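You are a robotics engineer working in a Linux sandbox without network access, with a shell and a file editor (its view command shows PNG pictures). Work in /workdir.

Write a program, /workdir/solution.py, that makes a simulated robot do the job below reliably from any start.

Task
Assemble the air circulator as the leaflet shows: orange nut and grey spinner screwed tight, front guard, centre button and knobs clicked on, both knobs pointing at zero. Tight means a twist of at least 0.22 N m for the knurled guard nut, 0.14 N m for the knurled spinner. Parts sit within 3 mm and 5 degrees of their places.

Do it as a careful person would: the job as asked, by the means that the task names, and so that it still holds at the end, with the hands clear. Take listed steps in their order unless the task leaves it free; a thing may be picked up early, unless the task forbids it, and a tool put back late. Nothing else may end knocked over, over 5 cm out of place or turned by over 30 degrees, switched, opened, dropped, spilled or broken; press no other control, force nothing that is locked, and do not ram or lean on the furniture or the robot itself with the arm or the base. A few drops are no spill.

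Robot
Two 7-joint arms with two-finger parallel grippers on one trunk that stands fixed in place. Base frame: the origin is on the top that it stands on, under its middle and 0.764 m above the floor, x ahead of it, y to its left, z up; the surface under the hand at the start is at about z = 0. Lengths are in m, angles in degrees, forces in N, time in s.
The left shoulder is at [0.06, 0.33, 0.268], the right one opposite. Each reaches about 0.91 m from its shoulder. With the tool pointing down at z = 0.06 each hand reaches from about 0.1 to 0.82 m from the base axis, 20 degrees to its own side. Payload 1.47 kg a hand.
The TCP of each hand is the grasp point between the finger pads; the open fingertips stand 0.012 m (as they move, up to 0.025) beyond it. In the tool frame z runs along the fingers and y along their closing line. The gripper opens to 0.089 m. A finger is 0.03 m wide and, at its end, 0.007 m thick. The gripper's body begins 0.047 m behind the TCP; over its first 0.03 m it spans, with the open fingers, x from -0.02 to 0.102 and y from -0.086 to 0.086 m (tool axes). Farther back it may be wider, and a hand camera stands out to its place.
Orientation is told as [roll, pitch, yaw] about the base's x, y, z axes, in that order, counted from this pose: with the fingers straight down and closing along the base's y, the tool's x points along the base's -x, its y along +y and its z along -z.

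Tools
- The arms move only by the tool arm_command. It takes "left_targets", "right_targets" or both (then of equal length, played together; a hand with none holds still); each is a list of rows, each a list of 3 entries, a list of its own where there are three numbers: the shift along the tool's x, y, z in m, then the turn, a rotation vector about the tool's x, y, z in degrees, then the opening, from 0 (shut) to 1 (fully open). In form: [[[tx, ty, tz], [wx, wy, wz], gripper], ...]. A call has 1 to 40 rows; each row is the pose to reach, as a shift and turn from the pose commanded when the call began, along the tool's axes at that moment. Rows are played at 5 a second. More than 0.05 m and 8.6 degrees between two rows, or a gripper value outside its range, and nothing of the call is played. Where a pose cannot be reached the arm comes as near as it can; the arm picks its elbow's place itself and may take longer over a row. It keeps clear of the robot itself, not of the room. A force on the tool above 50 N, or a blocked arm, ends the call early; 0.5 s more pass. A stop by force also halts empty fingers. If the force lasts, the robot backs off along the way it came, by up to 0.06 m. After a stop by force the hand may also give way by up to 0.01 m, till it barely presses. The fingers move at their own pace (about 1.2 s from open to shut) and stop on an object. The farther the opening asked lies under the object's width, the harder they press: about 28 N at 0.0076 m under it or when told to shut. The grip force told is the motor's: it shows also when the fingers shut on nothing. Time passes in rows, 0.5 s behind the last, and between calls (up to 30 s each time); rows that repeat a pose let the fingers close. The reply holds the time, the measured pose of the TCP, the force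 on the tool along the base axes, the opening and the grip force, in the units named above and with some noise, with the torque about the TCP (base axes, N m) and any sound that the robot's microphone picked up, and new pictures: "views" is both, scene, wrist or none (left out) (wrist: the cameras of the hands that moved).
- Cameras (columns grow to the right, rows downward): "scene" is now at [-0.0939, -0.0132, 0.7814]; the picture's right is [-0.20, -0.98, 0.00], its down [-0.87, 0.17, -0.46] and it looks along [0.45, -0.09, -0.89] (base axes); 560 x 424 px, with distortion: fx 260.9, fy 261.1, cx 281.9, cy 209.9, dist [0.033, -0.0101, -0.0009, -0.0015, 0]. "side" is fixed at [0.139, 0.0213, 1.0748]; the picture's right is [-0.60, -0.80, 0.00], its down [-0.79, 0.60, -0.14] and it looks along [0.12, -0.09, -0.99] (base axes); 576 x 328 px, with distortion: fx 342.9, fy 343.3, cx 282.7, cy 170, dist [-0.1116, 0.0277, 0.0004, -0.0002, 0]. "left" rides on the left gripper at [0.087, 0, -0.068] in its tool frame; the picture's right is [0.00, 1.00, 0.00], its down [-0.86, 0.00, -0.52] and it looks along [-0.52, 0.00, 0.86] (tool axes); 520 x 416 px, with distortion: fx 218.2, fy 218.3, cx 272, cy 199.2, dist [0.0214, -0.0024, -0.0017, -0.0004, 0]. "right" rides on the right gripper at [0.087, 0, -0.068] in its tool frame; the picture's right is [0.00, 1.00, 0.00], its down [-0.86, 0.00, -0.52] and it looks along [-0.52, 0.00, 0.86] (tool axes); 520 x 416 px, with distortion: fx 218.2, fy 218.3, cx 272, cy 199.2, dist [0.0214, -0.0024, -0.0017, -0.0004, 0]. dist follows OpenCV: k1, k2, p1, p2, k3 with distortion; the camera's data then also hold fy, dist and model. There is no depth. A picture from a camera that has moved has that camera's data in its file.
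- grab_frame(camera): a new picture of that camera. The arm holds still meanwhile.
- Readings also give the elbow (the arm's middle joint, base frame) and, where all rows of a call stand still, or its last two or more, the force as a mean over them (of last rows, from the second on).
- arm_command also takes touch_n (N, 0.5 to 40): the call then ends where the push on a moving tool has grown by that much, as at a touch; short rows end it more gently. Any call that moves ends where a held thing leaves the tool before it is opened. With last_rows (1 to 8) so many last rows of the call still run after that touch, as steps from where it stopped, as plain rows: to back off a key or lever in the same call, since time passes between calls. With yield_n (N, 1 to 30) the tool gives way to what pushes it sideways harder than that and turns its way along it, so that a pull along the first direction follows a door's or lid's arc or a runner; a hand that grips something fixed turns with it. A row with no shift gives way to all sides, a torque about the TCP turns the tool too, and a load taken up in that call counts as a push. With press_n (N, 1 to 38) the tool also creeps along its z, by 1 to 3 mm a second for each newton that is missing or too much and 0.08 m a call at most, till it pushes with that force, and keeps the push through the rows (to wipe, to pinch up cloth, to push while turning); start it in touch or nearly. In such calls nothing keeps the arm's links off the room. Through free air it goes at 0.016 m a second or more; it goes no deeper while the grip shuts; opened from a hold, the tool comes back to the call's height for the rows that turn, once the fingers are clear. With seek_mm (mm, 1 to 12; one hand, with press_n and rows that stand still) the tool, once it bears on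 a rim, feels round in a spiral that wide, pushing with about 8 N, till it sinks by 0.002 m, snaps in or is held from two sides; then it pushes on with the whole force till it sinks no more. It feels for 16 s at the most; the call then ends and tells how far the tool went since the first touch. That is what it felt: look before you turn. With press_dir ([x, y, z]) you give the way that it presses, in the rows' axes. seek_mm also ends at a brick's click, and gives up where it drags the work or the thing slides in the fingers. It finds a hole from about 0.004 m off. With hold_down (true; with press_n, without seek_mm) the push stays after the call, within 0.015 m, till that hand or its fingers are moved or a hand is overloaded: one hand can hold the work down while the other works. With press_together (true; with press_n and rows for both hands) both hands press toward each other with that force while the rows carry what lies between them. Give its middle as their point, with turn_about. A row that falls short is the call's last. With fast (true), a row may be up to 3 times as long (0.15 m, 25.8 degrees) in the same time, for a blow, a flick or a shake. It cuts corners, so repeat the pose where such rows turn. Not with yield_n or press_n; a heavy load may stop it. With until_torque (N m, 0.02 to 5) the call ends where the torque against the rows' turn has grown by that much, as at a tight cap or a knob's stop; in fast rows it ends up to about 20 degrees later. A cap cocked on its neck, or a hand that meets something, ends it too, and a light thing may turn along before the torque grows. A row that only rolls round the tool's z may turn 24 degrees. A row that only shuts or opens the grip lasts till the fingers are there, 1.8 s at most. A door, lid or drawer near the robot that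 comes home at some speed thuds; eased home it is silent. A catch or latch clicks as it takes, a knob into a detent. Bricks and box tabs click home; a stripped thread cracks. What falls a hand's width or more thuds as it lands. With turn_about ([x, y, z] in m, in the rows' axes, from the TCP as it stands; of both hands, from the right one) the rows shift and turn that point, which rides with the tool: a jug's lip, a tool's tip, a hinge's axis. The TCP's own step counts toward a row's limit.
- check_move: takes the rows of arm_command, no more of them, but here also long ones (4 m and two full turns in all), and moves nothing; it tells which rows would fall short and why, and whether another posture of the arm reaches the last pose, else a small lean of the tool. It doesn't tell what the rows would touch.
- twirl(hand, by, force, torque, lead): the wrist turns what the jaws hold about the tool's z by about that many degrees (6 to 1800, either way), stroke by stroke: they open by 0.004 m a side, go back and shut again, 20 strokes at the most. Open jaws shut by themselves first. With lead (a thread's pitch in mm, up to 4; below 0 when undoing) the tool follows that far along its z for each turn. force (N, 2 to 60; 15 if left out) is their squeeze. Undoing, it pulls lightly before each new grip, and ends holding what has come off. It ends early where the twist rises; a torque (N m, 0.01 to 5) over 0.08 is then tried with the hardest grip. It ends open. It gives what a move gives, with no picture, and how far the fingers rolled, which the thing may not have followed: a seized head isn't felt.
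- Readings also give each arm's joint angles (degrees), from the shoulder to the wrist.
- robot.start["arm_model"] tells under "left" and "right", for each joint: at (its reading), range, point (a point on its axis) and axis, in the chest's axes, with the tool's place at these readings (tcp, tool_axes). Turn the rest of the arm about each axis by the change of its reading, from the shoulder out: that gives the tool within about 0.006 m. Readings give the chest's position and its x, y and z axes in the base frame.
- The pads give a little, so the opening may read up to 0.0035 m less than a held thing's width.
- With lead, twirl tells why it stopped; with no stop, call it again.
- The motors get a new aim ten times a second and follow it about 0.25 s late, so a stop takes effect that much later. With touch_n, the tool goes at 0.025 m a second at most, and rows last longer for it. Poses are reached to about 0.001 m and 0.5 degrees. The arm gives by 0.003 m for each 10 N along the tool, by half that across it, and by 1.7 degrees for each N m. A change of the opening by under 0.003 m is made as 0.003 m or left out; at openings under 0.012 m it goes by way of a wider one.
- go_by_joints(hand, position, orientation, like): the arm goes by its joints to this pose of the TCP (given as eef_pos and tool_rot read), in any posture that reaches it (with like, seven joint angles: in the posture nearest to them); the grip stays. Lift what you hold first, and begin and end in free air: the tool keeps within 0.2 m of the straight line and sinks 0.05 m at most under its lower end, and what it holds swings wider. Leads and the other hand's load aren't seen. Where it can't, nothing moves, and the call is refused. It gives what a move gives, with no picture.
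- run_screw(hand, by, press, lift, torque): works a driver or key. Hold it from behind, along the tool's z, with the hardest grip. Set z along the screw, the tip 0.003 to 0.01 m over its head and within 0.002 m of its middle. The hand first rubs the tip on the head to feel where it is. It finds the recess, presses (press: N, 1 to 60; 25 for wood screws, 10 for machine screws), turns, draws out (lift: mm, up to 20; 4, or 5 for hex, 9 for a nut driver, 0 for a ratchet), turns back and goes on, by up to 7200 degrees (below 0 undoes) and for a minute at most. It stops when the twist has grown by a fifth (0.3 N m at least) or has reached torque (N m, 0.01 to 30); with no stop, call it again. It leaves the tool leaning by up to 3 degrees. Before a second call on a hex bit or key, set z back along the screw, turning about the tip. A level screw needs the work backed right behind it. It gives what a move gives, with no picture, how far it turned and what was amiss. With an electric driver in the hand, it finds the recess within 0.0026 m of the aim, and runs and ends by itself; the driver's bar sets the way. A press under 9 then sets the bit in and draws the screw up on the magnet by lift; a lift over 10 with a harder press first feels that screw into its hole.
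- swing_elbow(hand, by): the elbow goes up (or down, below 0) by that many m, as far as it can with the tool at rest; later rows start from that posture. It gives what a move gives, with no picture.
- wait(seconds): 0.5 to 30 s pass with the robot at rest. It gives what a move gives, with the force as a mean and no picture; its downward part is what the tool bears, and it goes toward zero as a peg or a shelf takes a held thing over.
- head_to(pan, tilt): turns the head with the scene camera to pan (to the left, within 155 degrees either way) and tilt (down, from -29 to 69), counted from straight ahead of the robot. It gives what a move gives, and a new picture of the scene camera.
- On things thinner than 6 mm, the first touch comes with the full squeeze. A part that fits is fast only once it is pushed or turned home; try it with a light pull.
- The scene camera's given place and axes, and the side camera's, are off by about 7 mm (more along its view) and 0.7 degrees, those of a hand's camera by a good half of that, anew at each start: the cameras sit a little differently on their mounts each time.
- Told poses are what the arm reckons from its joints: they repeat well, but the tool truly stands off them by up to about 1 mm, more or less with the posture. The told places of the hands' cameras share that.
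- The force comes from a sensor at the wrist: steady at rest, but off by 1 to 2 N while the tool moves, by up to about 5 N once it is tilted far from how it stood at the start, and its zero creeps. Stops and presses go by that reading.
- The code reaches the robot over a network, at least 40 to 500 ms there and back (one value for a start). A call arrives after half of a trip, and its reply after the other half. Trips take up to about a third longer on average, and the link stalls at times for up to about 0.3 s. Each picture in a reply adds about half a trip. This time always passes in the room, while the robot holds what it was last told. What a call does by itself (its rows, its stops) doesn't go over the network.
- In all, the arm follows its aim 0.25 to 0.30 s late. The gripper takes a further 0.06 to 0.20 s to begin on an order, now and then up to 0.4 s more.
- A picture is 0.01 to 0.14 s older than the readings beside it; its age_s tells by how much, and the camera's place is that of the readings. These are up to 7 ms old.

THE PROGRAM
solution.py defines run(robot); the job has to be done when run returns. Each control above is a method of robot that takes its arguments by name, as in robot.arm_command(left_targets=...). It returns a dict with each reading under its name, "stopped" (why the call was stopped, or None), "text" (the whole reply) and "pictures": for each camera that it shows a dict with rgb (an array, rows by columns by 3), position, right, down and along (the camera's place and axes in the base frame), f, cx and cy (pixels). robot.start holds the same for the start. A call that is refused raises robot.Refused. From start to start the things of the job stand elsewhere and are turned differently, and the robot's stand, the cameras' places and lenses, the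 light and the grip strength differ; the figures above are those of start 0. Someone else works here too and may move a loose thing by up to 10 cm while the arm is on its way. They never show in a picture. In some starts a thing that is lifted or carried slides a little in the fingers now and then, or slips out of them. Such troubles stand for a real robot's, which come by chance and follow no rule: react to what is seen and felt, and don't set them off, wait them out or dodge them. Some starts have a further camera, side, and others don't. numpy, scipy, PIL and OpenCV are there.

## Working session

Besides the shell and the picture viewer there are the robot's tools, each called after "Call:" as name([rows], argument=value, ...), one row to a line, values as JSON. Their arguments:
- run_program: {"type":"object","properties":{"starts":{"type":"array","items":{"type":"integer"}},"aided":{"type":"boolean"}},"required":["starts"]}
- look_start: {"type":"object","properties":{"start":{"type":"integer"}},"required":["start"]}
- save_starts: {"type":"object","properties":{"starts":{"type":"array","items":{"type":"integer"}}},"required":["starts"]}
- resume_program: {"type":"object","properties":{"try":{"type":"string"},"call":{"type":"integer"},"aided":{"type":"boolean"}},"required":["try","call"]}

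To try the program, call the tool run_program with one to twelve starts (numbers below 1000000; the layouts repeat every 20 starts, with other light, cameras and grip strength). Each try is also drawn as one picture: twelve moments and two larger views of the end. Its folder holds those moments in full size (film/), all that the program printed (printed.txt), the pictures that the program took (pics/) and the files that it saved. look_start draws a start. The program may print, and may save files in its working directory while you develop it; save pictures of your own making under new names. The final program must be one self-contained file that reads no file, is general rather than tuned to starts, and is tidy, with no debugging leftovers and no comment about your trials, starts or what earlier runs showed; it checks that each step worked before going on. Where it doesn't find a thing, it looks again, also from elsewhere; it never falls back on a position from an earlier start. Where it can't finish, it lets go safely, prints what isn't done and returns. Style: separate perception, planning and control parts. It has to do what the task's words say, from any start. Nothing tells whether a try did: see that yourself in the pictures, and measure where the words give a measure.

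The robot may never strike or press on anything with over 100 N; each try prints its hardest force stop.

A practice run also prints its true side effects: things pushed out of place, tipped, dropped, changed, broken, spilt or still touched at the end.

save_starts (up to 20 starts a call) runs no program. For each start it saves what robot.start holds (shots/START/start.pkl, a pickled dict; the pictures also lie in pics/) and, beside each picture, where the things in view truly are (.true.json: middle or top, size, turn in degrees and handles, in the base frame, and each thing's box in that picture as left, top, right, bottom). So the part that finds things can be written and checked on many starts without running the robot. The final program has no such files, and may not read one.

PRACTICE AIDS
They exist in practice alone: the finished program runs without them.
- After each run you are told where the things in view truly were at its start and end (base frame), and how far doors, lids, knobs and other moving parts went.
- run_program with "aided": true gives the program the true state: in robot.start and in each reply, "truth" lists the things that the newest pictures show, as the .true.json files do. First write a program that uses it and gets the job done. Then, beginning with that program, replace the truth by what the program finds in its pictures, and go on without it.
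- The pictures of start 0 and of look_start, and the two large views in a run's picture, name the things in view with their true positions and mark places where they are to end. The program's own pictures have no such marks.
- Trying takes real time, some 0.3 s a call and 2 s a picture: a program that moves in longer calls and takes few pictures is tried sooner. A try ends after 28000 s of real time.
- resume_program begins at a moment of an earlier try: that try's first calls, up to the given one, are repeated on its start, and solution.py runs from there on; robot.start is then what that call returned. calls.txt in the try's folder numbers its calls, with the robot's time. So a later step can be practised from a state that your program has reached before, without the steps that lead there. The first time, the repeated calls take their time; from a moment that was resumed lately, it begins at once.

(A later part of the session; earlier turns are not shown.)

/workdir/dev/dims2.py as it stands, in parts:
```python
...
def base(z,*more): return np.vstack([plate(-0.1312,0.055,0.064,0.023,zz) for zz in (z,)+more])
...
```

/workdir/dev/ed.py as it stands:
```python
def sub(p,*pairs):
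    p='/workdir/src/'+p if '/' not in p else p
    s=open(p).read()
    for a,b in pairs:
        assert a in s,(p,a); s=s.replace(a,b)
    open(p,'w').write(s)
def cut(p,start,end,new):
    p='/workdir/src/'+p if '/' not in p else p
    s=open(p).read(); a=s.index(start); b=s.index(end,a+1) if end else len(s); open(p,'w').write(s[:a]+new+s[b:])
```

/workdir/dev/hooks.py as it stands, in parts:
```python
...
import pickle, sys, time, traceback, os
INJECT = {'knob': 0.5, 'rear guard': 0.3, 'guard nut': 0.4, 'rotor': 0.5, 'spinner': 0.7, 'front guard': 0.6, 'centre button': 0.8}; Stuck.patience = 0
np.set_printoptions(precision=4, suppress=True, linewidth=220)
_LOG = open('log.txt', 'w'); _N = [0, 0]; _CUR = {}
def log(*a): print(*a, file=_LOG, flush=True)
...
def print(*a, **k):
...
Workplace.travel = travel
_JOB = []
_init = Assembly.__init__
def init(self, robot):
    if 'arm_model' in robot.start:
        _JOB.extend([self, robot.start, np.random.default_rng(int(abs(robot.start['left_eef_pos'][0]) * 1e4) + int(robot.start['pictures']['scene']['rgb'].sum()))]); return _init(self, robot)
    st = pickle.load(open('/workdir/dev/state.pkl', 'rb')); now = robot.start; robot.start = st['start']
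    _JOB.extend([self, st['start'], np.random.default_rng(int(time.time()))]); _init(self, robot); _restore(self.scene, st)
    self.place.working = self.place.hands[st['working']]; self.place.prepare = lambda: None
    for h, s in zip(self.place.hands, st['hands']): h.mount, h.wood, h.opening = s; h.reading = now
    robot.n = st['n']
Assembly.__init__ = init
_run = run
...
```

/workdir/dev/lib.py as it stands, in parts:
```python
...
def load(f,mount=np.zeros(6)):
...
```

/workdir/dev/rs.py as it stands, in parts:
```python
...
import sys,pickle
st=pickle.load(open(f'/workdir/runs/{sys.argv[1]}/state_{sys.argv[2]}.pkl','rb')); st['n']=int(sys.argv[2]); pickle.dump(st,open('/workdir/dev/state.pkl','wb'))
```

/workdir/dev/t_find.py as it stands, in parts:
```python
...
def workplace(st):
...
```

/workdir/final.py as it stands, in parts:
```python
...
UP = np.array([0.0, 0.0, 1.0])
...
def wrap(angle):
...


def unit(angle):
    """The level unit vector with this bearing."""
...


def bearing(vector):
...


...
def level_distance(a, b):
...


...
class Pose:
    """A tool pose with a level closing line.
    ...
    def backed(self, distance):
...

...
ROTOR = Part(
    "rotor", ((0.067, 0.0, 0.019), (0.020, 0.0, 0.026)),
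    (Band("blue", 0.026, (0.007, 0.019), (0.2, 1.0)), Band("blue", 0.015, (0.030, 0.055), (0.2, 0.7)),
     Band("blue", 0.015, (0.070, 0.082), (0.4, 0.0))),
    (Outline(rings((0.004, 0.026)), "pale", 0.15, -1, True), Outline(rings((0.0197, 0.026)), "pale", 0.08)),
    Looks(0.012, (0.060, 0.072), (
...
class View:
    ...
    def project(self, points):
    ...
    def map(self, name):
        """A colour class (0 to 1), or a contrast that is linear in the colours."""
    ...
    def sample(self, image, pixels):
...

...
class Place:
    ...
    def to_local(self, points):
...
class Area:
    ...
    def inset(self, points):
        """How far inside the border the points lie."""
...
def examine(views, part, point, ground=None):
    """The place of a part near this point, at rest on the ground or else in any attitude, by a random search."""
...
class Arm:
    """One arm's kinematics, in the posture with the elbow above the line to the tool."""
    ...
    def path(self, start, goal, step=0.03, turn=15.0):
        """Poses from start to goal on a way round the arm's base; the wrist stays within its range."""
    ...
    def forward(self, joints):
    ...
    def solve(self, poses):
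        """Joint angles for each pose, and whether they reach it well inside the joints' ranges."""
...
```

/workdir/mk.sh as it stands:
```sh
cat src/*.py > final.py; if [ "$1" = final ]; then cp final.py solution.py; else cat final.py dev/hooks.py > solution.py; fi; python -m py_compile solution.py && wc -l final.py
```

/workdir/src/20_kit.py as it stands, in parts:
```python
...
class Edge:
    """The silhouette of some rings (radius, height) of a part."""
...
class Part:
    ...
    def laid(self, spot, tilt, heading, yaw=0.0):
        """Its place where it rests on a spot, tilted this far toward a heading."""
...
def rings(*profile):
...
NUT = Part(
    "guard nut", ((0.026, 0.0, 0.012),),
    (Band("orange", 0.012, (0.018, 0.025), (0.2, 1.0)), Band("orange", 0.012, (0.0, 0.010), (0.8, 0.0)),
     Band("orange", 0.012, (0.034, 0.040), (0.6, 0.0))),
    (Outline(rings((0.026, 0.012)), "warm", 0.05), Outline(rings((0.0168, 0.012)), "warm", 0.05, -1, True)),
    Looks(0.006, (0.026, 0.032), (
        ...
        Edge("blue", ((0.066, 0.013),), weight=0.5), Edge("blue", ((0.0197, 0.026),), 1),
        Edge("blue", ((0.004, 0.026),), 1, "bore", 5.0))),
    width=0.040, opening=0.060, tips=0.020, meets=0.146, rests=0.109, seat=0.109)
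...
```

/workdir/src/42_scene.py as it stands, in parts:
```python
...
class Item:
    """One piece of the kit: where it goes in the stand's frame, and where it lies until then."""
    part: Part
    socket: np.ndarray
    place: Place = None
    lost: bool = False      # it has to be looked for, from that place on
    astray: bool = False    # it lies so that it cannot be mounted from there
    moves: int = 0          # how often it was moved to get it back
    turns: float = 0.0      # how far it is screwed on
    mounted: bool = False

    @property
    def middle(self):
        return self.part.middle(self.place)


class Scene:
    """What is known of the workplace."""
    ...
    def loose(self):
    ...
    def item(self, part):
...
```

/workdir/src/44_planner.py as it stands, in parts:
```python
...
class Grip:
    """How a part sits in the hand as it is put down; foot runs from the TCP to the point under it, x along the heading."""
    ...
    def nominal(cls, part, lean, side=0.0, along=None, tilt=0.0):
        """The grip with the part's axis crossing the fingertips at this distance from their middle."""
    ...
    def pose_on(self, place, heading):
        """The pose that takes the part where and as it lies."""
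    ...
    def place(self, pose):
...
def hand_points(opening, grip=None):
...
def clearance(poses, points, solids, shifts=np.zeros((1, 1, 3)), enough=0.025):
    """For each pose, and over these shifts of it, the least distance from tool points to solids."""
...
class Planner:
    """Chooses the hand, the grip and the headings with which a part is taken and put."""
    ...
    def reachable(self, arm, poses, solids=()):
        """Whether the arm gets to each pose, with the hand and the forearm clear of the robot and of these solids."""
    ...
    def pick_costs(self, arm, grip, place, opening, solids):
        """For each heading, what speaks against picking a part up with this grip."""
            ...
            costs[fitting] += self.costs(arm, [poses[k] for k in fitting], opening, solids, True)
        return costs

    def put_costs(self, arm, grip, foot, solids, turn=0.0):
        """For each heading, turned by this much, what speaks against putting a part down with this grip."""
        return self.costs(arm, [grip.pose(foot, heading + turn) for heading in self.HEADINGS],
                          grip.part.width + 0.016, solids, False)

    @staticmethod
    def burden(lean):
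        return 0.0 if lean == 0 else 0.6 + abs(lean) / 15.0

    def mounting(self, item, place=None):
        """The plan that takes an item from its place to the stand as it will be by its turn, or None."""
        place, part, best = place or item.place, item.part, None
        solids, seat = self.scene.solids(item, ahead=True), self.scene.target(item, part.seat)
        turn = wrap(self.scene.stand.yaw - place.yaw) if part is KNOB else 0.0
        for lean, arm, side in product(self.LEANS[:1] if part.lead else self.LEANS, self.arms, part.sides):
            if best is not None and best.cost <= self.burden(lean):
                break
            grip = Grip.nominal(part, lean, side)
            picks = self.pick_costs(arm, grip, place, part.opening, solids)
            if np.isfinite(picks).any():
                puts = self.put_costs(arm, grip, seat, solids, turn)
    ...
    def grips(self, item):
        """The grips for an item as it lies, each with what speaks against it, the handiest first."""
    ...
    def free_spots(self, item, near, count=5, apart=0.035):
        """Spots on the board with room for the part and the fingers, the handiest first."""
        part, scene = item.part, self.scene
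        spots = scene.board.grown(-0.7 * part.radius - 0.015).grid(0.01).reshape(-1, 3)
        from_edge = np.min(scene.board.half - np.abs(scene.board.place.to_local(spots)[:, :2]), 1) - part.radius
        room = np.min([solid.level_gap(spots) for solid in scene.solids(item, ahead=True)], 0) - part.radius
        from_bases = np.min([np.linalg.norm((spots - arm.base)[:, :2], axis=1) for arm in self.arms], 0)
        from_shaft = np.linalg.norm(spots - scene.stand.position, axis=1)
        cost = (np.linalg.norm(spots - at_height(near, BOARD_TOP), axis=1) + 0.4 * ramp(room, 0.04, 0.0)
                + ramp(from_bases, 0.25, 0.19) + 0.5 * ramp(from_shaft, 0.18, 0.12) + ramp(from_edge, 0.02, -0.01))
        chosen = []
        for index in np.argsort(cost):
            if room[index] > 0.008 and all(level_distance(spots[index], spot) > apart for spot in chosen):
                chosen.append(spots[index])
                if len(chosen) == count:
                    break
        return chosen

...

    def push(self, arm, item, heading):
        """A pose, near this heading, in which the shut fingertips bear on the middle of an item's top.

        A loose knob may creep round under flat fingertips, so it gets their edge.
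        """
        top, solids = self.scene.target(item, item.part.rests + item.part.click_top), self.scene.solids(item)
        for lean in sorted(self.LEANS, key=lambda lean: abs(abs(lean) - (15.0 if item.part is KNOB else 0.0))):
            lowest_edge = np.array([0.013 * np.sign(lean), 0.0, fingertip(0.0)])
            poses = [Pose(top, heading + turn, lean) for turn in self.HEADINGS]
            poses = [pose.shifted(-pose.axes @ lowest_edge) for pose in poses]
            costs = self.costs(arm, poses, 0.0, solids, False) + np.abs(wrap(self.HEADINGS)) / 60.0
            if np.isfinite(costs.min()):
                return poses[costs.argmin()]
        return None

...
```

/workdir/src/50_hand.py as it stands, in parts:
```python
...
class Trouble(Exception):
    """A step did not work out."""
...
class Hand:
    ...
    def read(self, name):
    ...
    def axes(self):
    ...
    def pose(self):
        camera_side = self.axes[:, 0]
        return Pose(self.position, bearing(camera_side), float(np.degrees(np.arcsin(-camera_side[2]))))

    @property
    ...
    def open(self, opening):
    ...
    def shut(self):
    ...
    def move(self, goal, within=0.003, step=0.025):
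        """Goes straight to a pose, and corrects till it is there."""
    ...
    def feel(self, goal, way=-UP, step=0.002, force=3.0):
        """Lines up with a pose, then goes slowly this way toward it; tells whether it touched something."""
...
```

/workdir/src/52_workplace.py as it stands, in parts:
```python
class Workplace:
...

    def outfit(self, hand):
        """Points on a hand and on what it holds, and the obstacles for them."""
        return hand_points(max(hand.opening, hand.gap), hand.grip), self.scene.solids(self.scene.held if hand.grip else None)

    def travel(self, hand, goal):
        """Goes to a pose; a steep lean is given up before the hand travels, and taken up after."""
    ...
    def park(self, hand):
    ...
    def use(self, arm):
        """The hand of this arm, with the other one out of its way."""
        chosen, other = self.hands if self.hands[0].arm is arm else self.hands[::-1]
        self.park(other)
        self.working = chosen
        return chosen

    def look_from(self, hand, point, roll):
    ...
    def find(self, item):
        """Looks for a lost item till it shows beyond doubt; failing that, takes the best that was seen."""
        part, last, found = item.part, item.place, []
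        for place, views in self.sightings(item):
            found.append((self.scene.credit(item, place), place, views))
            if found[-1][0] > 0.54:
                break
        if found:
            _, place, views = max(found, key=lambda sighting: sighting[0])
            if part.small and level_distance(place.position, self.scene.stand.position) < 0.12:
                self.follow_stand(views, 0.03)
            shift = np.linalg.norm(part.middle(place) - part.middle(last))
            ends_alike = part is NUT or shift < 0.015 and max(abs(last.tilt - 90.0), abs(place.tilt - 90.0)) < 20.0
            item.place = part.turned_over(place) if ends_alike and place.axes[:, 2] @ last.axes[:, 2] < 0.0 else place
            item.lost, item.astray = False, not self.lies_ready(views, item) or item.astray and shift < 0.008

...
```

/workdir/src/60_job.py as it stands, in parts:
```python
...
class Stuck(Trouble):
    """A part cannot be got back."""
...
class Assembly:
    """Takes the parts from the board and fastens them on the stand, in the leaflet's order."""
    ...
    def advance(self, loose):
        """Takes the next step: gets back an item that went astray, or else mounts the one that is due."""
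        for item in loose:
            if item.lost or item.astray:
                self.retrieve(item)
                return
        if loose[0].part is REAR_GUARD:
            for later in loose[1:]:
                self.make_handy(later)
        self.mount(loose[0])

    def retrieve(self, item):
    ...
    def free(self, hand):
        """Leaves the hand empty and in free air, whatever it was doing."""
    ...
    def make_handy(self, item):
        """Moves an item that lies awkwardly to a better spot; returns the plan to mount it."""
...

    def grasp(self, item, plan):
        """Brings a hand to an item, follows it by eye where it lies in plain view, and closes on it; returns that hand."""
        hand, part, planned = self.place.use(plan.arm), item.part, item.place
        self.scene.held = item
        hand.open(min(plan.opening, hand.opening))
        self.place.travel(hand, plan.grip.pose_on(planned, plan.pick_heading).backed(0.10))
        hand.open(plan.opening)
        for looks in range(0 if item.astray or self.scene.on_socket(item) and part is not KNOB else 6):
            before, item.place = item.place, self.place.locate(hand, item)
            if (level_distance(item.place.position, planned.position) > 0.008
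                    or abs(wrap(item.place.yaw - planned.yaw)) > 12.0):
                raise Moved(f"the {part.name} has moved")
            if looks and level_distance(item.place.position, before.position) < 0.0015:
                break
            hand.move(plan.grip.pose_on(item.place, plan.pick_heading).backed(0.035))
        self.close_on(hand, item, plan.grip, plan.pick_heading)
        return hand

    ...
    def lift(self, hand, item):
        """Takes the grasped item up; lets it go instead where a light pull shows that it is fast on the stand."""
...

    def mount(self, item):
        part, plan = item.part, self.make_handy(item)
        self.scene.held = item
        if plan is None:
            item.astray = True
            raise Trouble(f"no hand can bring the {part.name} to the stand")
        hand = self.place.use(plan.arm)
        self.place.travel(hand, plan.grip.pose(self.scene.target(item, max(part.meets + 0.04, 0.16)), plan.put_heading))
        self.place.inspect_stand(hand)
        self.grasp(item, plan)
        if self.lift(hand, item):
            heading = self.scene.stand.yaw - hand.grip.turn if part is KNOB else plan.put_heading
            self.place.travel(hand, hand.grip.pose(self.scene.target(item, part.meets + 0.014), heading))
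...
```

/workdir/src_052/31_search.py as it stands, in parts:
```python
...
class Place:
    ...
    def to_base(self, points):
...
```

```bash
cd /workdir; python - <<'EOF'
exec(open('dev/ed.py').read())
sub('src/44_planner.py',("""        from_edge = np.min(scene.board.half - np.abs(scene.board.place.to_local(spots)[:, :2]), 1) - part.radius
""","""        from_edge = scene.board.inset(spots) - part.radius
"""))
EOF
cat > /tmp/t.py <<'EOF'
__name__='x'; exec(open('dev/t_find.py').read())
st=pickle.load(open(f'runs/060_start162/state_1027.pkl','rb')); W=workplace(st); sc=W.scene; P=W.planner; item=sc.items[7]; part=item.part; item.astray=True
solids=sc.solids(item); pts=hand_points(part.width+0.009)
for b,g in P.grips(item):
    poses=[g.pose_on(item.place,h) for h in P.HEADINGS]; ways=np.array([-p.axes[:,2] for p in poses])
    sh=ways[:,None]*np.array([[0.0],[0.025],[0.06],[0.1],[0.1]])+np.outer([0,0,0,0,0.06],UP)
    room=clearance(poses,pts,solids,sh); k=room.argmax()
    which=[i for i,s in enumerate(solids) if clearance([poses[k]],pts,[s],sh[k:k+1])[0]<room[k]+1e-4]
    print(g.lean,(g.foot*1e3).round(1),P.HEADINGS[k],'%.1f'%(room[k]*1e3),which[:4],[bool(P.reachable(a,[poses[k]])[0]) for a in P.arms], np.isfinite([P.pick_costs(a,g,item.place,part.width+0.009,solids)[k] for a in P.arms]))
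EOF
python /tmp/t.py
```

```text
0.0 [  0.    0.  -26.6] 0.0 0.0 [0, 3, 7, 8] [True, True] [False False]
0.0 [-10.    0.  -26.6] 0.0 0.0 [0, 3, 4, 7] [True, True] [False False]
0.0 [ 10.   -0.  -26.6] 0.0 0.0 [3, 7, 8, 10] [True, True] [False False]
7.0 [  2.   -0.  -28.3] 0.0 0.0 [0, 3, 7, 8] [True, True] [False False]
-7.0 [ -2.    0.  -28.3] 0.0 0.0 [0, 3, 7, 8] [True, True] [False False]
7.0 [  7.   -0.  -28.3] 0.0 0.0 [0, 3, 7, 8] [True, True] [False False]
-7.0 [ -7.    0.  -28.3] 0.0 0.0 [0, 3, 7, 8] [True, True] [False False]
13.0 [ -0.6   0.  -29.4] 0.0 0.0 [0, 3, 4, 7] [True, True] [False False]
-13.0 [  0.6  -0.  -29.4] 0.0 0.0 [3, 7, 8, 10] [True, True] [False False]
13.0 [  4.3  -0.  -29.4] 0.0 0.0 [0, 3, 4, 7] [True, True] [False False]
-13.0 [ -4.3   0.  -29.4] 0.0 0.0 [0, 3, 7, 8] [True, True] [False False]
7.0 [ -2.9   0.  -28.3] 0.0 0.0 [0, 3, 4, 7] [True, True] [False False]
-7.0 [  2.9  -0.  -28.3] 0.0 0.0 [3, 7, 8, 10] [True, True] [False False]
19.0 [ -3.1   0.  -30.2] 0.0 0.0 [0, 3, 4, 7] [True, True] [False False]
-19.0 [  3.1  -0.  -30.2] 0.0 0.0 [3, 7, 8, 10] [True, True] [False False]
19.0 [  1.6  -0.  -30.2] 0.0 0.0 [0, 3, 4, 7] [True, True] [False False]
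-19.0 [ -1.6   0.  -30.2] 0.0 0.0 [3, 7, 8, 10] [True, True] [False False]
13.0 [ -5.4   0.  -29.4] 0.0 0.0 [0, 3, 4, 7] [True, True] [False False]
-13.0 [  5.4  -0.  -29.4] 0.0 0.0 [3, 7, 8, 10] [True, True] [False False]
26.0 [ -6.1   0.  -30.8] 0.0 0.0 [0, 3, 4, 7] [True, True] [False False]
-26.0 [  6.1  -0.  -30.8] 0.0 0.0 [3, 8, 10, 13] [False, False] [False False]
26.0 [ -1.6   0.  -30.8] 0.0 0.0 [0, 3, 4, 7] [True, True] [False False]
-26.0 [  1.6  -0.  -30.8] 0.0 0.0 [3, 7, 8, 10] [True, True] [False False]
19.0 [ -7.9   0.  -30.2] 0.0 0.0 [0, 3, 4, 7] [True, True] [False False]
-19.0 [  7.9  -0.  -30.2] 0.0 0.0 [3, 7, 8, 10] [True, True] [False False]
33.0 [ -4.8   0.  -30.9] 0.0 0.0 [0, 3, 4, 7] [True, True] [False False]
26.0 [-10.6   0.  -30.8] 0.0 0.0 [0, 3, 4, 7] [True, True] [False False]
-26.0 [ 10.6  -0.  -30.8] 0.0 0.0 [3, 8, 13] [False, False] [False False]
-35.0 [  5.6  -0.  -30.9] 0.0 0.0 [3, 8, 13] [False, False] [False False]
-45.0 [ 10.   -0.  -30.2] 0.0 0.0 [3, 8, 13] [False, False] [False False]
-57.0 [ 14.8  -0.  -28.2] 90.0 7.3 [3] [False, False] [False False]
```

```bash
cd /workdir; cat src/40_kinematics.py; sed -n 1,29p src/31_search.py; sed -n 66,126p src/31_search.py; grep -n "def pointer_bearing" -A16 src/32_fit.py
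```

```text
# ---------------------------------------------------------------------------------------------
# Planning
# ---------------------------------------------------------------------------------------------

class Arm:
    """One arm's kinematics, in the posture with the elbow above the line to the tool."""

    FREE = [0, 1, 3, 4, 5, 6]
    MARGIN = np.array([10.0, 6.0, 10.0, 6.0, 25.0, 10.0, 25.0])

    def __init__(self, start, side):
        model = start["arm_model"][side]
        chest, origin = np.array(start["chest axes"]).T, np.array(start["chest position"])
        self.side = side
        self.reading = np.array(model["at"])
        self.limits = np.array(model["range"])
        self.limits[5, 0] = 10.0    # so that the wrist never straightens
        self.points = np.array(model["point"]) @ chest.T + origin
        self.hinges = np.array(model["axis"]) @ chest.T
        self.hinges /= np.linalg.norm(self.hinges, axis=1, keepdims=True)
        self.tcp = chest @ model["tcp"] + origin
        self.tool = chest @ np.array(model["tool_axes"]).T
        self.base = at_height(self.points[0], 0.0)

    def azimuth(self, point):
        return bearing(point - self.base)

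    def radius(self, point):
        return level_distance(point, self.base)

    def roll(self, pose):
        """The tool's heading, counted from the direction in which the arm reaches out."""
        return wrap(pose.heading - self.azimuth(pose.position))

    def path(self, start, goal, step=0.03, turn=15.0):
        """Poses from start to goal on a way round the arm's base; the wrist stays within its range."""
        first, last = (np.array([self.azimuth(pose.position), self.radius(pose.position), pose.position[2],
                                 self.roll(pose), pose.lean]) for pose in (start, goal))
        swing, reach, rise, roll, lean = last - first
        length = np.linalg.norm([np.radians(swing) * max(first[1], last[1]), reach, rise])
        count = int(np.ceil(max(length / step, np.hypot(swing + roll, 3.0 * lean) / turn, 1.0)))
        return [Pose(self.base + radius * unit(azimuth) + z * UP, azimuth + roll, lean)
                for azimuth, radius, z, roll, lean in np.linspace(first, last, count + 1)[1:]]

    def parking(self):
        azimuth = 80.0 * np.sign(self.base[1])
        return Pose(self.base + 0.36 * unit(azimuth) + 0.42 * UP, azimuth)

    def forward(self, joints):
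        count = len(joints)
        turn, shift = np.tile(np.eye(3), (count, 1, 1)), np.zeros((count, 3))
        points, hinges = [], []
        for index, (point, hinge) in enumerate(zip(self.points, self.hinges)):
            points.append(turn @ point + shift)
            hinges.append(turn @ hinge)
            angles = np.radians(joints[:, index] - self.reading[index])
            step = Rotation.from_rotvec(angles[:, None] * hinge).as_matrix()
            shift = shift + np.einsum("nij,nj->ni", turn, point - step @ point)
            turn = turn @ step
        return turn @ self.tcp + shift, turn @ self.tool, np.stack(points, 1), np.stack(hinges, 1)

    def solve(self, poses):
        """Joint angles for each pose, and whether they reach it well inside the joints' ranges."""
        positions = np.array([pose.position for pose in poses])
        axes = np.array([pose.axes for pose in poses])
        joints = np.tile([0.0, 0.0, 0.0, 110.0, 0.0, 70.0, 0.0], (len(poses), 1))
        joints[:, 0] = [np.sign(self.hinges[0, 2]) * self.azimuth(p) for p in positions]
        wrist_sense = np.sign(self.forward(joints[:1])[3][0, 6, 2])
        joints[:, 6] = [wrist_sense * self.roll(pose) for pose in poses]
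        for _ in range(25):
            tcp, tool, points, hinges = self.forward(joints)
            turn = Rotation.from_matrix(axes @ tool.transpose(0, 2, 1)).as_rotvec()
            error = np.hstack([positions - tcp, 0.3 * turn])
            rates = np.concatenate([np.cross(hinges, tcp[:, None] - points), 0.3 * hinges], 2)
            rates = rates[:, self.FREE]
            normal = rates @ rates.transpose(0, 2, 1) + 1e-4 * np.eye(6)
            step = np.degrees(np.linalg.solve(normal, rates @ error[:, :, None]))[:, :, 0]
            joints[:, self.FREE] += step / np.maximum(1.0, np.abs(step).max(1, keepdims=True) / 20.0)
        inside = (joints > self.limits[:, 0] + self.MARGIN) & (joints < self.limits[:, 1] - self.MARGIN)
        return joints, inside.all(1) & (np.linalg.norm(error, axis=1) < 5e-4)


@dataclass(frozen=True)
class Place:
    """Where a thing is: the middle of its foot, its bearing, and the turn that tips it from upright."""
    position: np.ndarray
    yaw: float = 0.0
    tip: Rotation = Rotation.identity()
    quality: float = 0.0    # how well it was seen, 0 to 1

    @cached_property
    def axes(self):
        return self.tip.as_matrix() @ about_z(self.yaw)

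    @property
    def tilt(self):
        return float(np.degrees(np.arccos(np.clip(self.axes[2, 2], -1.0, 1.0))))

    def tilt_toward(self, heading):
        return bearing([self.axes[2, 2], self.axes[:, 2] @ unit(heading)])

    def to_base(self, points):
        return self.position + points @ self.axes.T

    def to_local(self, points):
        return (points - self.position) @ self.axes


@dataclass(frozen=True)


def ring_kernel(radii, cell):
    ticks = np.arange(-int(radii[1] / cell) - 1, int(radii[1] / cell) + 2) * cell
    radius = np.hypot(*np.meshgrid(ticks, ticks))
    ring = ramp(radii[1] - radius, -cell / 2, cell / 2) * ramp(radius - radii[0], -cell, 0.0)
    return (ring / ring.sum()).astype(np.float32)


def likeness(view, bands, grid, cell):
    """How well the colours round each point of the grid match a part standing there (0 to 1)."""
    score = np.ones(grid.shape[:2])
    for band in bands:
        pixels, ring = view.project(grid + band.z * UP), ring_kernel(band.radii, cell)
        seen, colour = (cv2.filter2D(view.sample(image, pixels), -1, ring, borderType=cv2.BORDER_CONSTANT)
                        for image in (view.clear, view.map(band.colour) * view.clear))
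        score *= ramp(colour / np.maximum(seen, 0.1), *band.shares) * ramp(seen, 0.3, 0.7)
    return score ** (1.0 / len(bands))


def search(views, part, area, count=1, least=0.5):
    """The best places, at most count, for this part in an area."""
    cell = 0.002
    grid = area.grown(max(band.radii[1] for band in part.bands)).grid(cell)
    score = np.max([likeness(view, part.bands, grid, cell) for view in views], 0) * (area.inset(grid) >= 0)
    places = []
    while len(places) < count and score.max() >= least:
        peak = np.unravel_index(score.argmax(), score.shape)
        near = np.linalg.norm(grid - grid[peak], axis=2) < 1.8 * part.radius
        top = near & (score > 0.97 * score[peak])
        places.append(Place(grid[top].mean(0), quality=float(score[peak])))
        score[near] = 0.0
    return places


def stand_bearing(views, position):
    """The stand's yaw: the one that lays its foot on teal."""
    deck = np.array([(x, y, STAND_DECK) for x in np.linspace(STAND_BACK + 0.008, -0.05, 8)
                     for y in np.linspace(0.008 - STAND_SIDE, STAND_SIDE - 0.008, 10)])
    yaws = np.arange(-180.0, 180.0, 1.5)
    points = np.array([Place(position, yaw).to_base(deck) for yaw in yaws])
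    score = sum(view.sample(view.map("teal"), view.project(points)).mean(1) for view in views)
    return float(yaws[ndimage.gaussian_filter1d(score, 3.0, mode="wrap").argmax()])


def pointer_bearing(view, position):
    """The bearing of the dark line on a knob's top, or None where none shows."""
    top = position + KNOB.height * UP
    face = around(top, 0.012).grid(0.0002)
    light = view.sample(view.map("light"), view.project(face))
    radius = np.linalg.norm(face - top, axis=2)
    darkness = (1.0 - light / np.median(light[radius < 0.009])) * (radius < 0.0112)
    inner = darkness * (radius < 0.008)
    if inner.max() < 0.2:
        return None
    blobs, _ = ndimage.label(darkness > 0.45 * inner.max())
    line = blobs == blobs.flat[inner.argmax()]
    points, weights = (face[line] - top)[:, :2], darkness[line] - 0.4 * inner.max()
    outward = bearing(np.average(points, 0, weights))
    along = bearing(np.linalg.eigh(np.cov(points.T, aweights=weights))[1][:, 1])
    return outward + wrap(2 * (along - outward)) / 2
```

```bash
cd /workdir; cat > /tmp/t.py <<'EOF'
exec(open('dev/lib.py').read())
st=pickle.load(open('shots/0/start.pkl','rb')); arms=[Arm(st,s) for s in ('left','right')]; P=Planner(arms,Scene())
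print(arms[0].limits.T)
for x,z in ((0.3,0.35),(0.36,0.35),(0.42,0.35)):
  for a in arms:
    sg=np.sign(a.base[1]); poses=[Pose(np.array([x,sg*y,z]),-90*sg,l) for y,l in ((0.1,0),(0.1,-30),(0.1,-60),(0.1,-90),(0.03,-90))]
    j,ok=a.solve(poses); print(x,z,a.side,ok,P.reachable(a,poses)); print(j[[0,3,4]].round(), a.forward(j)[2][[3,4]][:,[3,5]].reshape(2,-1))
EOF
python /tmp/t.py
cat > /tmp/t2.py <<'EOF'
exec(open('dev/lib.py').read())
def sweep(view, middle):
    angles=np.arange(0.0,360.0,5.0)
    waves=[view.sample(view.map("blue"),view.project(middle+r*np.array([unit(a) for a in angles])))@np.exp(3j*np.radians(angles))/72 for r in R]
    return waves
R=(0.026,0.034,0.042,0.05,0.056,0.061)
out={0:[],180:[]}
for f in sorted(glob.glob('runs/0[56]*/*_rotor_look_round.pkl')):
    d=pickle.load(open(f,'rb'))
    T=[t for t in d['truth'] or [] if 'rotor' in t['name']]
    if not T or T[0]['tilt'] not in (0,180) or level_distance(T[0]['centre'],d['tcp'])>0.05: continue
    v=load(f,d['mount']); p=examine([v],ROTOR,np.array(T[0]['centre']),T[0]['foot_top_z'][0])
    w=sweep(v,p.position+ (0.013*UP if p.tilt<90 else -0.013*UP)); out[T[0]['tilt']].append(np.r_[np.degrees(np.angle(np.array(w)/w[2]))/3,np.abs(w)])
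for k,o in out.items(): o=np.array(o); print(k,len(o)); print(np.percentile(o,[0,10,50,90,100],axis=0))
EOF
python /tmp/t2.py
```

```text
[[-175. -116. -175.   -3. -175.   10. -175.]
 [ 175.  118.  175.  181.  175.  178.  175.]]
0.3 0.35 left [ True  True  True  True  True] [ True  True  True  True  True]
[[  44.  -28.    0.  123.    0.   85.  -46.]
 [  -5.  -40.    0.  165.   87.   94. -125.]
 [  16.  -37.    0.  163.  100.   77. -127.]] [[-0.09  0.32  0.53  0.24  0.35  0.39]
 [-0.07  0.37  0.53  0.24  0.28  0.4 ]]
0.3 0.35 right [ True  True  True  True  True] [ True  True  True  True  True]
[[  44.  -28.    0.  123.   -0.   85.  -46.]
 [  -5.  -40.    0.  165.   87.   94. -125.]
 [  17.  -37.    0.  163.  100.   77. -127.]] [[-0.09 -0.32  0.53  0.24 -0.35  0.39]
 [-0.07 -0.37  0.53  0.24 -0.28  0.4 ]]
0.36 0.35 left [ True  True  True  True  True] [ True  True  True  True  True]
[[  37.  -19.    0.  116.    0.   83.  -53.]
 [  -4.  -24.    0.  154.   87.   93. -130.]
 [  12.  -23.    0.  152.   98.   81. -130.]] [[-0.01  0.32  0.56  0.3   0.35  0.4 ]
 [-0.    0.34  0.56  0.3   0.28  0.4 ]]
0.36 0.35 right [ True  True  True  True  True] [ True  True  True  True  True]
[[  37.  -19.    0.  116.   -0.   83.  -53.]
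 [  -4.  -24.    0.  154.   87.   93. -130.]
 [  12.  -23.    0.  152.   98.   80. -130.]] [[-0.01 -0.33  0.56  0.3  -0.35  0.4 ]
 [-0.   -0.34  0.56  0.3  -0.28  0.4 ]]
0.42 0.35 left [ True  True  True  True  True] [ True  True  True  True  True]
[[  33.  -10.    0.  108.    0.   82.  -57.]
 [  -3.  -11.    0.  142.   88.   92. -131.]
 [  10.  -11.    0.  141.   97.   83. -131.]] [[0.05 0.33 0.57 0.36 0.35 0.4 ]
 [0.06 0.33 0.57 0.36 0.28 0.4 ]]
0.42 0.35 right [ True  True  True  True  True] [ True  True  True  True  True]
[[  33.  -10.    0.  108.   -0.   82.  -57.]
 [  -3.  -11.    0.  142.   88.   92. -131.]
 [  10.  -11.    0.  141.   97.   82. -131.]] [[ 0.05 -0.33  0.57  0.36 -0.35  0.4 ]
 [ 0.06 -0.33  0.57  0.36 -0.28  0.4 ]]
0 117
[[-7.9  -3.81 -0.    0.34  1.76  4.49  0.2   0.28  0.27  0.27  0.28  0.28]
 [-5.42 -2.82  0.    1.88  4.12  6.33  0.23  0.29  0.29  0.29  0.3   0.31]
 [-3.67 -2.04  0.    2.35  4.73  7.02  0.27  0.29  0.29  0.29  0.3   0.31]
 [-1.89 -1.47  0.    3.43  5.61  7.95  0.29  0.3   0.3   0.29  0.31  0.32]
 [-1.3  -0.91  0.    4.29  7.42 10.09  0.3   0.3   0.3   0.3   0.31  0.32]]
180 9
[[ 1.45  0.89  0.   -3.51 -4.2  -4.89  0.2   0.29  0.29  0.27  0.29  0.31]
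 [ 1.49  1.28 -0.   -3.5  -4.13 -4.65  0.2   0.29  0.29  0.28  0.29  0.31]
 [ 3.57  2.18  0.   -2.23 -3.52 -3.58  0.25  0.29  0.29  0.28  0.29  0.31]
 [ 6.25  2.62  0.   -1.71 -3.04 -3.27  0.28  0.3   0.29  0.29  0.29  0.31]
 [ 6.42  2.81  0.   -1.55 -2.49 -3.09  0.29  0.3   0.29  0.29  0.3   0.31]]
```

```bash
cd /workdir; cat > /tmp/e.py <<'EOF'
exec(open('dev/ed.py').read())
sub('src/50_hand.py',
("""        camera_side = self.axes[:, 0]
        return Pose(self.position, bearing(camera_side), float(np.degrees(np.arcsin(-camera_side[2]))))
""","""        camera_side, closing_line, _ = self.axes.T
        heading = wrap(bearing(closing_line) + 90.0)
        return Pose(self.position, heading, bearing([camera_side @ unit(heading), -camera_side[2]]))
"""))
s=open('src/31_search.py').read()
s+='''

def blade_sweep(views, place):
    """The angle by which the rotor's blades sweep round from root to tip; it is negative from behind."""
    circles = [place.to_base(rings((radius, ROTOR.looks.middle))) for radius in (0.032, 0.058)]
    wave = np.exp(3j * np.linspace(0.0, 2 * np.pi, len(circles[0]), endpoint=False))
    roots, tips = (np.array([view.sample(view.map("blue"), view.project(circle)) @ wave for view in views])
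                   for circle in circles)
    return np.angle(tips @ roots.conj(), deg=True) / 3
'''
open('src/31_search.py','w').write(s)
sub('src/42_scene.py',
("""    moves: int = 0          # how""","""    face_down: bool = False    # it lies as if upright, but shows its back
    moves: int = 0          # how"""))
sub('src/52_workplace.py',
("""            ends_alike = part is NUT or shift""","""            ends_alike = part in (NUT, ROTOR) or shift"""),
("""            item.lost, item.astray = False, not""","""            item.face_down = part is ROTOR and blade_sweep(views, item.place) < 0.0
            item.lost, item.astray = False, not"""),
("""        chosen, other = self.hands if self.hands[0].arm is arm else self.hands[::-1]
        self.park(other)
        self.working = chosen
        return chosen
""","""        self.working = next(hand for hand in self.hands if hand.arm is arm)
        self.park(self.idle)
        return self.working
"""),
("""    def outfit(self, hand):
""","""    @property
    def idle(self):
        return next(hand for hand in self.hands if hand is not self.working)

    def outfit(self, hand):
"""))
sub('src/44_planner.py',
("""    def push(self, arm, item, heading):
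""","""    @staticmethod
    def meeting(arm, grip):
        \"\"\"The pose in which this arm holds a part high over the board, with its foot toward the other hand.\"\"\"
        heading = -90.0 * np.sign(arm.base[1])
        return grip.pose_on(grip.part.laid(np.array([0.38, 0.0, 0.28]), -90.0, heading), heading)

    def push(self, arm, item, heading):
"""))
sub('src/60_job.py',
("""        self.mount(loose[0])
""","""        item, plan = loose[0], self.make_handy(loose[0])
        self.scene.held = item
        if plan is None:
            item.astray = True
            raise Trouble(f"no hand can bring the {item.part.name} to the stand")
        if item.face_down:
            self.turn_over(item, plan)
        else:
            self.mount(item, plan)
"""),
("""    def mount(self, item):
        part, plan = item.part, self.make_handy(item)
        self.scene.held = item
        if plan is None:
            item.astray = True
            raise Trouble(f"no hand can bring the {part.name} to the stand")
        hand = self.place.use(plan.arm)
""","""    def mount(self, item, plan):
        part, hand = item.part, self.place.use(plan.arm)
"""),
("""    def grasp(self, item, plan):
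""","""    def turn_over(self, item, plan):
        \"\"\"Passes an item to the other hand, which takes it by its far end and sets it down.\"\"\"
        part, giver, taker = item.part, self.grasp(item, plan), self.place.idle
        self.lift(giver, item)
        self.place.travel(giver, self.planner.meeting(giver.arm, giver.grip))
        grip = Grip.nominal(part, 0.0)
        pose = self.planner.meeting(taker.arm, grip)
        taker.open(part.opening)
        self.place.travel(taker, pose.backed(0.15))
        taker.move(pose.backed(0.025))
        taker.feel(pose, pose.axes[:, 2])
        taker.shut()
        keeper, leaver = (taker, giver) if abs(taker.gap - part.width) < 0.004 else (giver, taker)
        leaver.open(part.opening)
        leaver.move(leaver.pose.backed(0.15))
        keeper.grip = keeper.grip or grip
        self.free(self.place.use(keeper.arm))
        item.lost = True
        if keeper is giver:
            raise Trouble(f"the other hand did not get hold of the {part.name}")

    def grasp(self, item, plan):
"""))
sub('src/20_kit.py',("""        Edge("blue", ((0.004, 0.026),), 1, "bore", 5.0))),""","""        Edge("blue", ((0.004, 0.026),), 1, "hole", 5.0))),"""))
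sub('dev/hooks.py',("""_JOB = []
""","""_JOB = []
_mount = Assembly.mount
def mount(self, item, plan):
    _mount(self, item, plan)
    if item.part.name == UNTIL: raise Trouble('far enough')
Assembly.mount = mount
Trouble.patience = 5
"""),("Stuck.patience = 0\n","Stuck.patience = 0; UNTIL = None\n"))
s=open('dev/hooks.py').read().replace("raise Trouble('far enough')","raise Stuck('far enough')").replace("Trouble.patience = 5\n","")
s=s.replace("""    robot.n = st['n']
""","""    robot.n = st['n']; INJECT.clear(); globals()['UNTIL'] = st.get('until')
""")
open('dev/hooks.py','w').write(s)
s=open('dev/rs.py').read().replace("st['n']=int(sys.argv[2]);","st['n']=int(sys.argv[2]); st['until']=(sys.argv[3:] or [None])[0];"); open('dev/rs.py','w').write(s)
EOF
python /tmp/e.py; cat > /tmp/t3.py <<'EOF'
__name__='x'; exec(open('dev/t_find.py').read())
import itertools
fs=sorted(glob.glob('runs/0[56]*/*_rotor_look_round.pkl'))
for run,g in itertools.groupby(fs,key=os.path.dirname):
    g=list(g)
    for k in range(0,min(len(g),12),3):
        ds=[pickle.load(open(f,'rb')) for f in g[k:k+3]]; T=[t for d in ds for t in d['truth'] or [] if 'rotor' in t['name']]
        if not T or level_distance(T[0]['centre'],ds[0]['tcp'])>0.06: continue
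        V=[load(f,d['mount']) for f,d in zip(g[k:k+3],ds)]; c=np.array(T[0]['centre']); out=''
        for kind in ('bore','hole'):
            e=ROTOR.looks.edges; part=replace(ROTOR,looks=replace(ROTOR.looks,edges=e[:2]+(replace(e[2],kind=kind),)))
            p=examine(V,part,c+[0.004,0.003,0.005]); out+=f' {kind} {(p.to_base(0.013*UP)-c)*1e3//1} t{p.tilt:.0f} q{p.quality:.2f}'
        print(run[-12:],T[0]['tilt'],'z%.3f'%c[2],out,'sweep %.1f'%blade_sweep(V,p))
EOF
python /tmp/t3.py | awk 'NR%2==0 || $2!=0 || /z0.1/'
```

```text
051_start140 20 z0.136  bore [ 3.  1. -1.] t19 q0.66 hole [ 3.  1. -1.] t19 q0.67 sweep 8.9
051_start140 20 z0.136  bore [ 2.  1. -1.] t19 q0.67 hole [3. 1. 0.] t20 q0.68 sweep 8.9
051_start140 0 z0.022  bore [ 3.  1. -3.] t1 q0.70 hole [ 4.  2. -3.] t2 q0.69 sweep 8.5
051_start142 180 z0.022  bore [ 4. -2.  1.] t1 q0.65 hole [ 4. -2.  1.] t1 q0.65 sweep -7.4
051_start148 7 z0.158  bore [ 3.  3. -1.] t6 q0.68 hole [ 3.  3. -1.] t6 q0.68 sweep 9.1
051_start148 7 z0.158  bore [ 3.  3. -1.] t6 q0.68 hole [ 3.  3. -1.] t6 q0.68 sweep 8.7
051_start148 0 z0.022  bore [ 2.  4. -2.] t0 q0.71 hole [ 2.  4. -2.] t1 q0.71 sweep 8.0
060_start156 0 z0.022  bore [ 2.  3. -2.] t1 q0.68 hole [ 2.  3. -2.] t1 q0.68 sweep 8.3
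060_start156 0 z0.022  bore [ 2.  2. -3.] t1 q0.68 hole [ 2.  2. -2.] t1 q0.67 sweep 8.1
060_start160 0 z0.131  bore [ 4.  0. -2.] t1 q0.40 hole [ 3.  0. -1.] t1 q0.55 sweep 10.0
060_start160 0 z0.131  bore [ 4.  0. -4.] t1 q0.41 hole [ 3.  0. -1.] t0 q0.56 sweep 9.0
060_start160 0 z0.131  bore [ 4.  0. -3.] t2 q0.42 hole [ 3.  0. -2.] t0 q0.57 sweep 9.0
060_start161 0 z0.022  bore [ 4.  4. -1.] t1 q0.70 hole [ 4.  4. -2.] t1 q0.70 sweep 7.6
060_start161 0 z0.022  bore [ 3.  5. -2.] t1 q0.70 hole [ 3.  5. -2.] t1 q0.70 sweep 7.5
060_start162 41 z0.141  bore [3. 3. 0.] t38 q0.62 hole [3. 3. 0.] t37 q0.61 sweep 6.8
060_start162 41 z0.141  bore [2. 3. 0.] t39 q0.62 hole [3. 3. 0.] t37 q0.62 sweep 5.5
060_start162 41 z0.142  bore [ 2.  3. -1.] t38 q0.62 hole [ 2.  3. -1.] t38 q0.61 sweep 7.4
060_start162 41 z0.142  bore [ 2.  3. -2.] t38 q0.63 hole [ 2.  3. -2.] t38 q0.62 sweep 7.6
```

```bash
cd /workdir; sed -n '428,432p' runs/060_start154/calls.txt | cut -c1-120; grep -nE "STATE|FOUND|INJECT" runs/060_start156/log.txt | awk '/INJECT front/{p=1} p' | head -4 | cut -c1-120;  grep -nE "STATE|FOUND|INJECT|no hand" runs/060_start159/log.txt | head -8 | cut -c1-120;  grep -nE "STATE|FOUND|INJECT" runs/060_start153/log.txt | awk '/INJECT guard/{p=1} p' | head -7 | cut -c1-120; grep -nE "STATE|FOUND|INJECT" runs/060_start158/log.txt | awk '/INJECT guard/{p=1} p' | head -3 | cut -c1-120
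```

```text
428 588.0 s arm_command
429 593.7 s arm_command
430 594.9 s arm_command
431 595.9 s arm_command
432 596.8 s arm_command
1260:        INJECT front guard
1265:        STATE 926
1304:        FOUND lost False astray False front guard [ 0.3077 -0.2313  0.168 ] tilt 0 toward 0 q0.00 err [-0.3 -0.3  0
1305:        STATE 946
72:        STATE 67
98:        STATE 87
123:        INJECT knob
128:        STATE 110
167:        FOUND lost False astray False knob [0.345  0.2228 0.0175] tilt 0 toward 0 q0.90 err [-2.   0.8 -0.5] true ti
168:        STATE 130
171:>>> Mishap: no hand can bring the knob to the stand.
172:        STATE 130
429:        INJECT guard nut
435:        STATE 331
469:        FOUND lost False astray False guard nut [ 0.3804 -0.3021  0.015 ] tilt 0 toward 0 q0.85 err [ 0.4  0.9 -0. ]
470:        STATE 350
512:        STATE 383
590:        STATE 451
644:        FOUND lost False astray False guard nut [ 0.4005 -0.1963  0.115 ] tilt 0 toward 0 q0.00 err [0.5 0.7 7. ] tr
470:        INJECT guard nut
475:        STATE 375
511:        FOUND lost False astray True guard nut [0.3817 0.1034 0.1082] tilt 5 toward -80 q0.87 err [-2.3 -0.6  0.2] t
```

```bash
cd /workdir; mkdir -p dev/states; cat > dev/rs.py <<'EOF'
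# usage: rs.py RUN N [UNTIL] : prepares a resume from STATE N of that run
import sys,pickle
st=pickle.load(open(f'/workdir/runs/{sys.argv[1]}/state_{sys.argv[2]}.pkl','rb')); st['n']=int(sys.argv[2]); st['until']=(sys.argv[3:] or [None])[0]
t=[l.split()[1] for l in open(f'/workdir/runs/{sys.argv[1]}/calls.txt') if l.split()[0]==sys.argv[2]][0]
pickle.dump(st,open(f'/workdir/dev/states/{t}','wb')); print(t)
EOF
python - <<'EOF'
exec(open('dev/ed.py').read())
sub('dev/hooks.py',("""    st = pickle.load(open('/workdir/dev/state.pkl', 'rb'));""","""    name = min(os.listdir('/workdir/dev/states'), key=lambda t: abs(float(t) - robot.start['clock'])); log('RESUME', name, robot.start['clock'])
    st = pickle.load(open('/workdir/dev/states/' + name, 'rb'));"""))
EOF
python dev/rs.py 060_start152 650 rotor; python dev/rs.py 060_start154 430 "rear guard"; python dev/rs.py 060_start153 331 "guard nut"; python dev/rs.py 060_start160 519 spinner; python dev/rs.py 060_start156 926 "front guard"; python dev/rs.py 060_start161 511 "rear guard"; python dev/rs.py 060_start159 110 knob; python dev/rs.py 060_start158 375 "guard nut"; sh mk.sh
```

```text
1161.3
594.9
490.6
1014.6
1915.2
738.0
147.2
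600.4
2208 final.py
```

Call:
resume_program(try="060_start152", call=650, aided=true)

```text
start 152: the program crashed; ended at 1161 s after 0 calls; force stops 0; side effects: none; picture: runs/061_start152/film.png
truly, at the start (base frame, m): fan motor stand middle [0.272, 0.07, 0.082], turned -90.0 degrees; rear fan guard middle [0.36, 0.345, 0.032], turned -90.0 degrees; fan rotor middle [0.204, 0.232, 0.022], turned -90.0 degrees; knurled guard nut middle [0.305, -0.055, 0.015], turned -90.0 degrees; knurled spinner middle [0.21, -0.055, 0.019], turned -90.0 degrees; front fan guard middle [0.36, -0.2, 0.038], turned -90.0 degrees; centre button middle [0.205, -0.13, 0.017], turned -90.0 degrees; fan control knob middle [0.205, 0.36, 0.018], turned -90.0 degrees; fan control knob middle [0.205, -0.22, 0.018], turned -90.0 degrees; air circulator leaflet middle [0.585, 0.15, 0.133], turned -90.0 degrees; air circulator kit board middle [0.295, 0.07, 0.005], turned -90.0 degrees; rubber mallet middle [0.31, -0.4, 0.029], turned 6.0 degrees; tape measure middle [0.57, -0.125, 0.033], turned -60.0 degrees; spray bottle trigger middle [0.617, -0.466, 0.225], turned to -0.0 degrees (shut 0.0, open 20.0)
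truly, at the end (base frame, m): fan motor stand middle [0.269, 0.074, 0.082], turned -91.0 degrees; rear fan guard middle [0.308, 0.074, 0.122], turned -140.0 degrees; fan rotor middle [0.317, 0.273, 0.022], turned 81.0 degrees; knurled guard nut middle [0.308, 0.073, 0.108], turned -84.0 degrees; knurled spinner middle [0.21, -0.055, 0.019], turned -90.0 degrees; front fan guard middle [0.374, -0.227, 0.038], turned -90.0 degrees; centre button middle [0.205, -0.13, 0.017], turned -90.0 degrees; fan control knob middle [0.202, 0.107, 0.046], turned -93.0 degrees; fan control knob middle [0.2, 0.045, 0.046], turned -92.0 degrees; air circulator kit board middle [0.295, 0.07, 0.005], turned -90.0 degrees; air circulator leaflet middle [0.585, 0.15, 0.133], turned -90.0 degrees; right tool box catch middle [0.288, -0.577, 0.132], turned to 0.0 degrees (shut 0.0, open 100.0); tool box lid middle [0.4, -0.687, 0.166], turned to -0.0 degrees (shut 0.0, open 105.0); yellow t-shirt middle [0.027, -0.577, 0.011], its own corners (two of the hem, then the upper outer ends) [[0.136, -0.55, 0.013], [0.135, -0.625, 0.008], [0.056, -0.644, 0.009], [0.056, -0.514, 0.011]], the middle of its top edge [0.138, -0.573, 0.009], 29% lying open
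truly, parts that move: spray bottle trigger turns from 0 (shut) to 20 (open) degrees: -0 at the start, -0 to -0 on the way, -0 at the end; right tool box catch turns from 0 (shut) to 100 (open) degrees: 0 at the start, 0 to 0 on the way, 0 at the end; left tool box catch turns from 0 (shut) to 100 (open) degrees: 0 at the start, 0 to 0 on the way, 0 at the end; tool box lid turns from 0 (shut) to 105 (open) degrees: -0 at the start, -0 to -0 on the way, -0 at the end
cpu 0 real 0 calls 0 looks 0
Traceback (most recent call last):
  File "solution.py", line 2358, in run
    try: _run(_Spy(robot))
         ~~~~^^^^^^^^^^^^^
  File "solution.py", line 2201, in run
    assembly = Assembly(robot)
  File "solution.py", line 2347, in init
    _JOB.extend([self, robot.start, np.random.default_rng(int(abs(robot.start['left_eef_pos'][0]) * 1e4) + int(robot.start['pictures']['scene']['rgb'].sum()))]); return _init(self, robot)
                                                                                                               ~~~~~~~~~~~~~~~~~~~~~~~^^^^^^^^^
KeyError: 'scene'
```

```bash
cd /workdir; sed -i "s/    if 'arm_model' in robot.start:/    if robot.start['clock'] < 5:/" dev/hooks.py; sh mk.sh
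```

```text
2208 final.py
```

Call:
resume_program(try="060_start152", call=650, aided=true)

```text
start 152: the program ran to its end; ended at 1383 s after 152 calls; force stops 0; side effects: none; picture: runs/062_start152/film.png
truly, at the start (base frame, m): fan motor stand middle [0.272, 0.07, 0.082], turned -90.0 degrees; rear fan guard middle [0.36, 0.345, 0.032], turned -90.0 degrees; fan rotor middle [0.204, 0.232, 0.022], turned -90.0 degrees; knurled guard nut middle [0.305, -0.055, 0.015], turned -90.0 degrees; knurled spinner middle [0.21, -0.055, 0.019], turned -90.0 degrees; front fan guard middle [0.36, -0.2, 0.038], turned -90.0 degrees; centre button middle [0.205, -0.13, 0.017], turned -90.0 degrees; fan control knob middle [0.205, 0.36, 0.018], turned -90.0 degrees; fan control knob middle [0.205, -0.22, 0.018], turned -90.0 degrees; air circulator leaflet middle [0.585, 0.15, 0.133], turned -90.0 degrees; air circulator kit board middle [0.295, 0.07, 0.005], turned -90.0 degrees; rubber mallet middle [0.31, -0.4, 0.029], turned 6.0 degrees; tape measure middle [0.57, -0.125, 0.033], turned -60.0 degrees; spray bottle trigger middle [0.617, -0.466, 0.225], turned to -0.0 degrees (shut 0.0, open 20.0)
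truly, at the end (base frame, m): fan motor stand middle [0.269, 0.074, 0.082], turned -91.0 degrees; rear fan guard middle [0.308, 0.074, 0.122], turned -140.0 degrees; fan rotor middle [0.308, 0.069, 0.131], turned -47.0 degrees; knurled guard nut middle [0.308, 0.073, 0.108], turned -84.0 degrees; knurled spinner middle [0.21, -0.055, 0.019], turned -90.0 degrees; front fan guard middle [0.374, -0.227, 0.038], turned -90.0 degrees; centre button middle [0.205, -0.13, 0.017], turned -90.0 degrees; fan control knob middle [0.202, 0.107, 0.046], turned -93.0 degrees; fan control knob middle [0.2, 0.045, 0.046], turned -92.0 degrees; right tool box catch middle [0.288, -0.577, 0.132], turned to 0.0 degrees (shut 0.0, open 100.0); tool box lid middle [0.4, -0.687, 0.166], turned to -0.0 degrees (shut 0.0, open 105.0); yellow t-shirt middle [0.027, -0.577, 0.011], its own corners (two of the hem, then the upper outer ends) [[0.136, -0.55, 0.013], [0.135, -0.625, 0.008], [0.056, -0.644, 0.009], [0.056, -0.514, 0.011]], the middle of its top edge [0.138, -0.573, 0.009], 29% lying open; white side panel middle [0.401, 0.807, 0.107], turned -77.0 degrees
truly, parts that move: spray bottle trigger turns from 0 (shut) to 20 (open) degrees: -0 at the start, -0 to -0 on the way, -0 at the end; right tool box catch turns from 0 (shut) to 100 (open) degrees: 0 at the start, 0 to 0 on the way, 0 at the end; tool box lid turns from 0 (shut) to 105 (open) degrees: -0 at the start, -0 to -0 on the way, -0 at the end; left tool box catch turns from 0 (shut) to 100 (open) degrees: 0 at the start, 0 to 0 on the way, 0 at the end
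solution.py:1593: UserWarning: Gimbal lock detected. Setting third angle to zero since it is not possible to uniquely determine all angles.
  self.cross(hand, goal)
Mishap: the right hand cannot get to where it is needed.
Mishap: far enough.
Not done: the spinner is not mounted; the front guard is not mounted; the centre button is not mounted.
cpu 15 real 208 calls 130 looks 22
```

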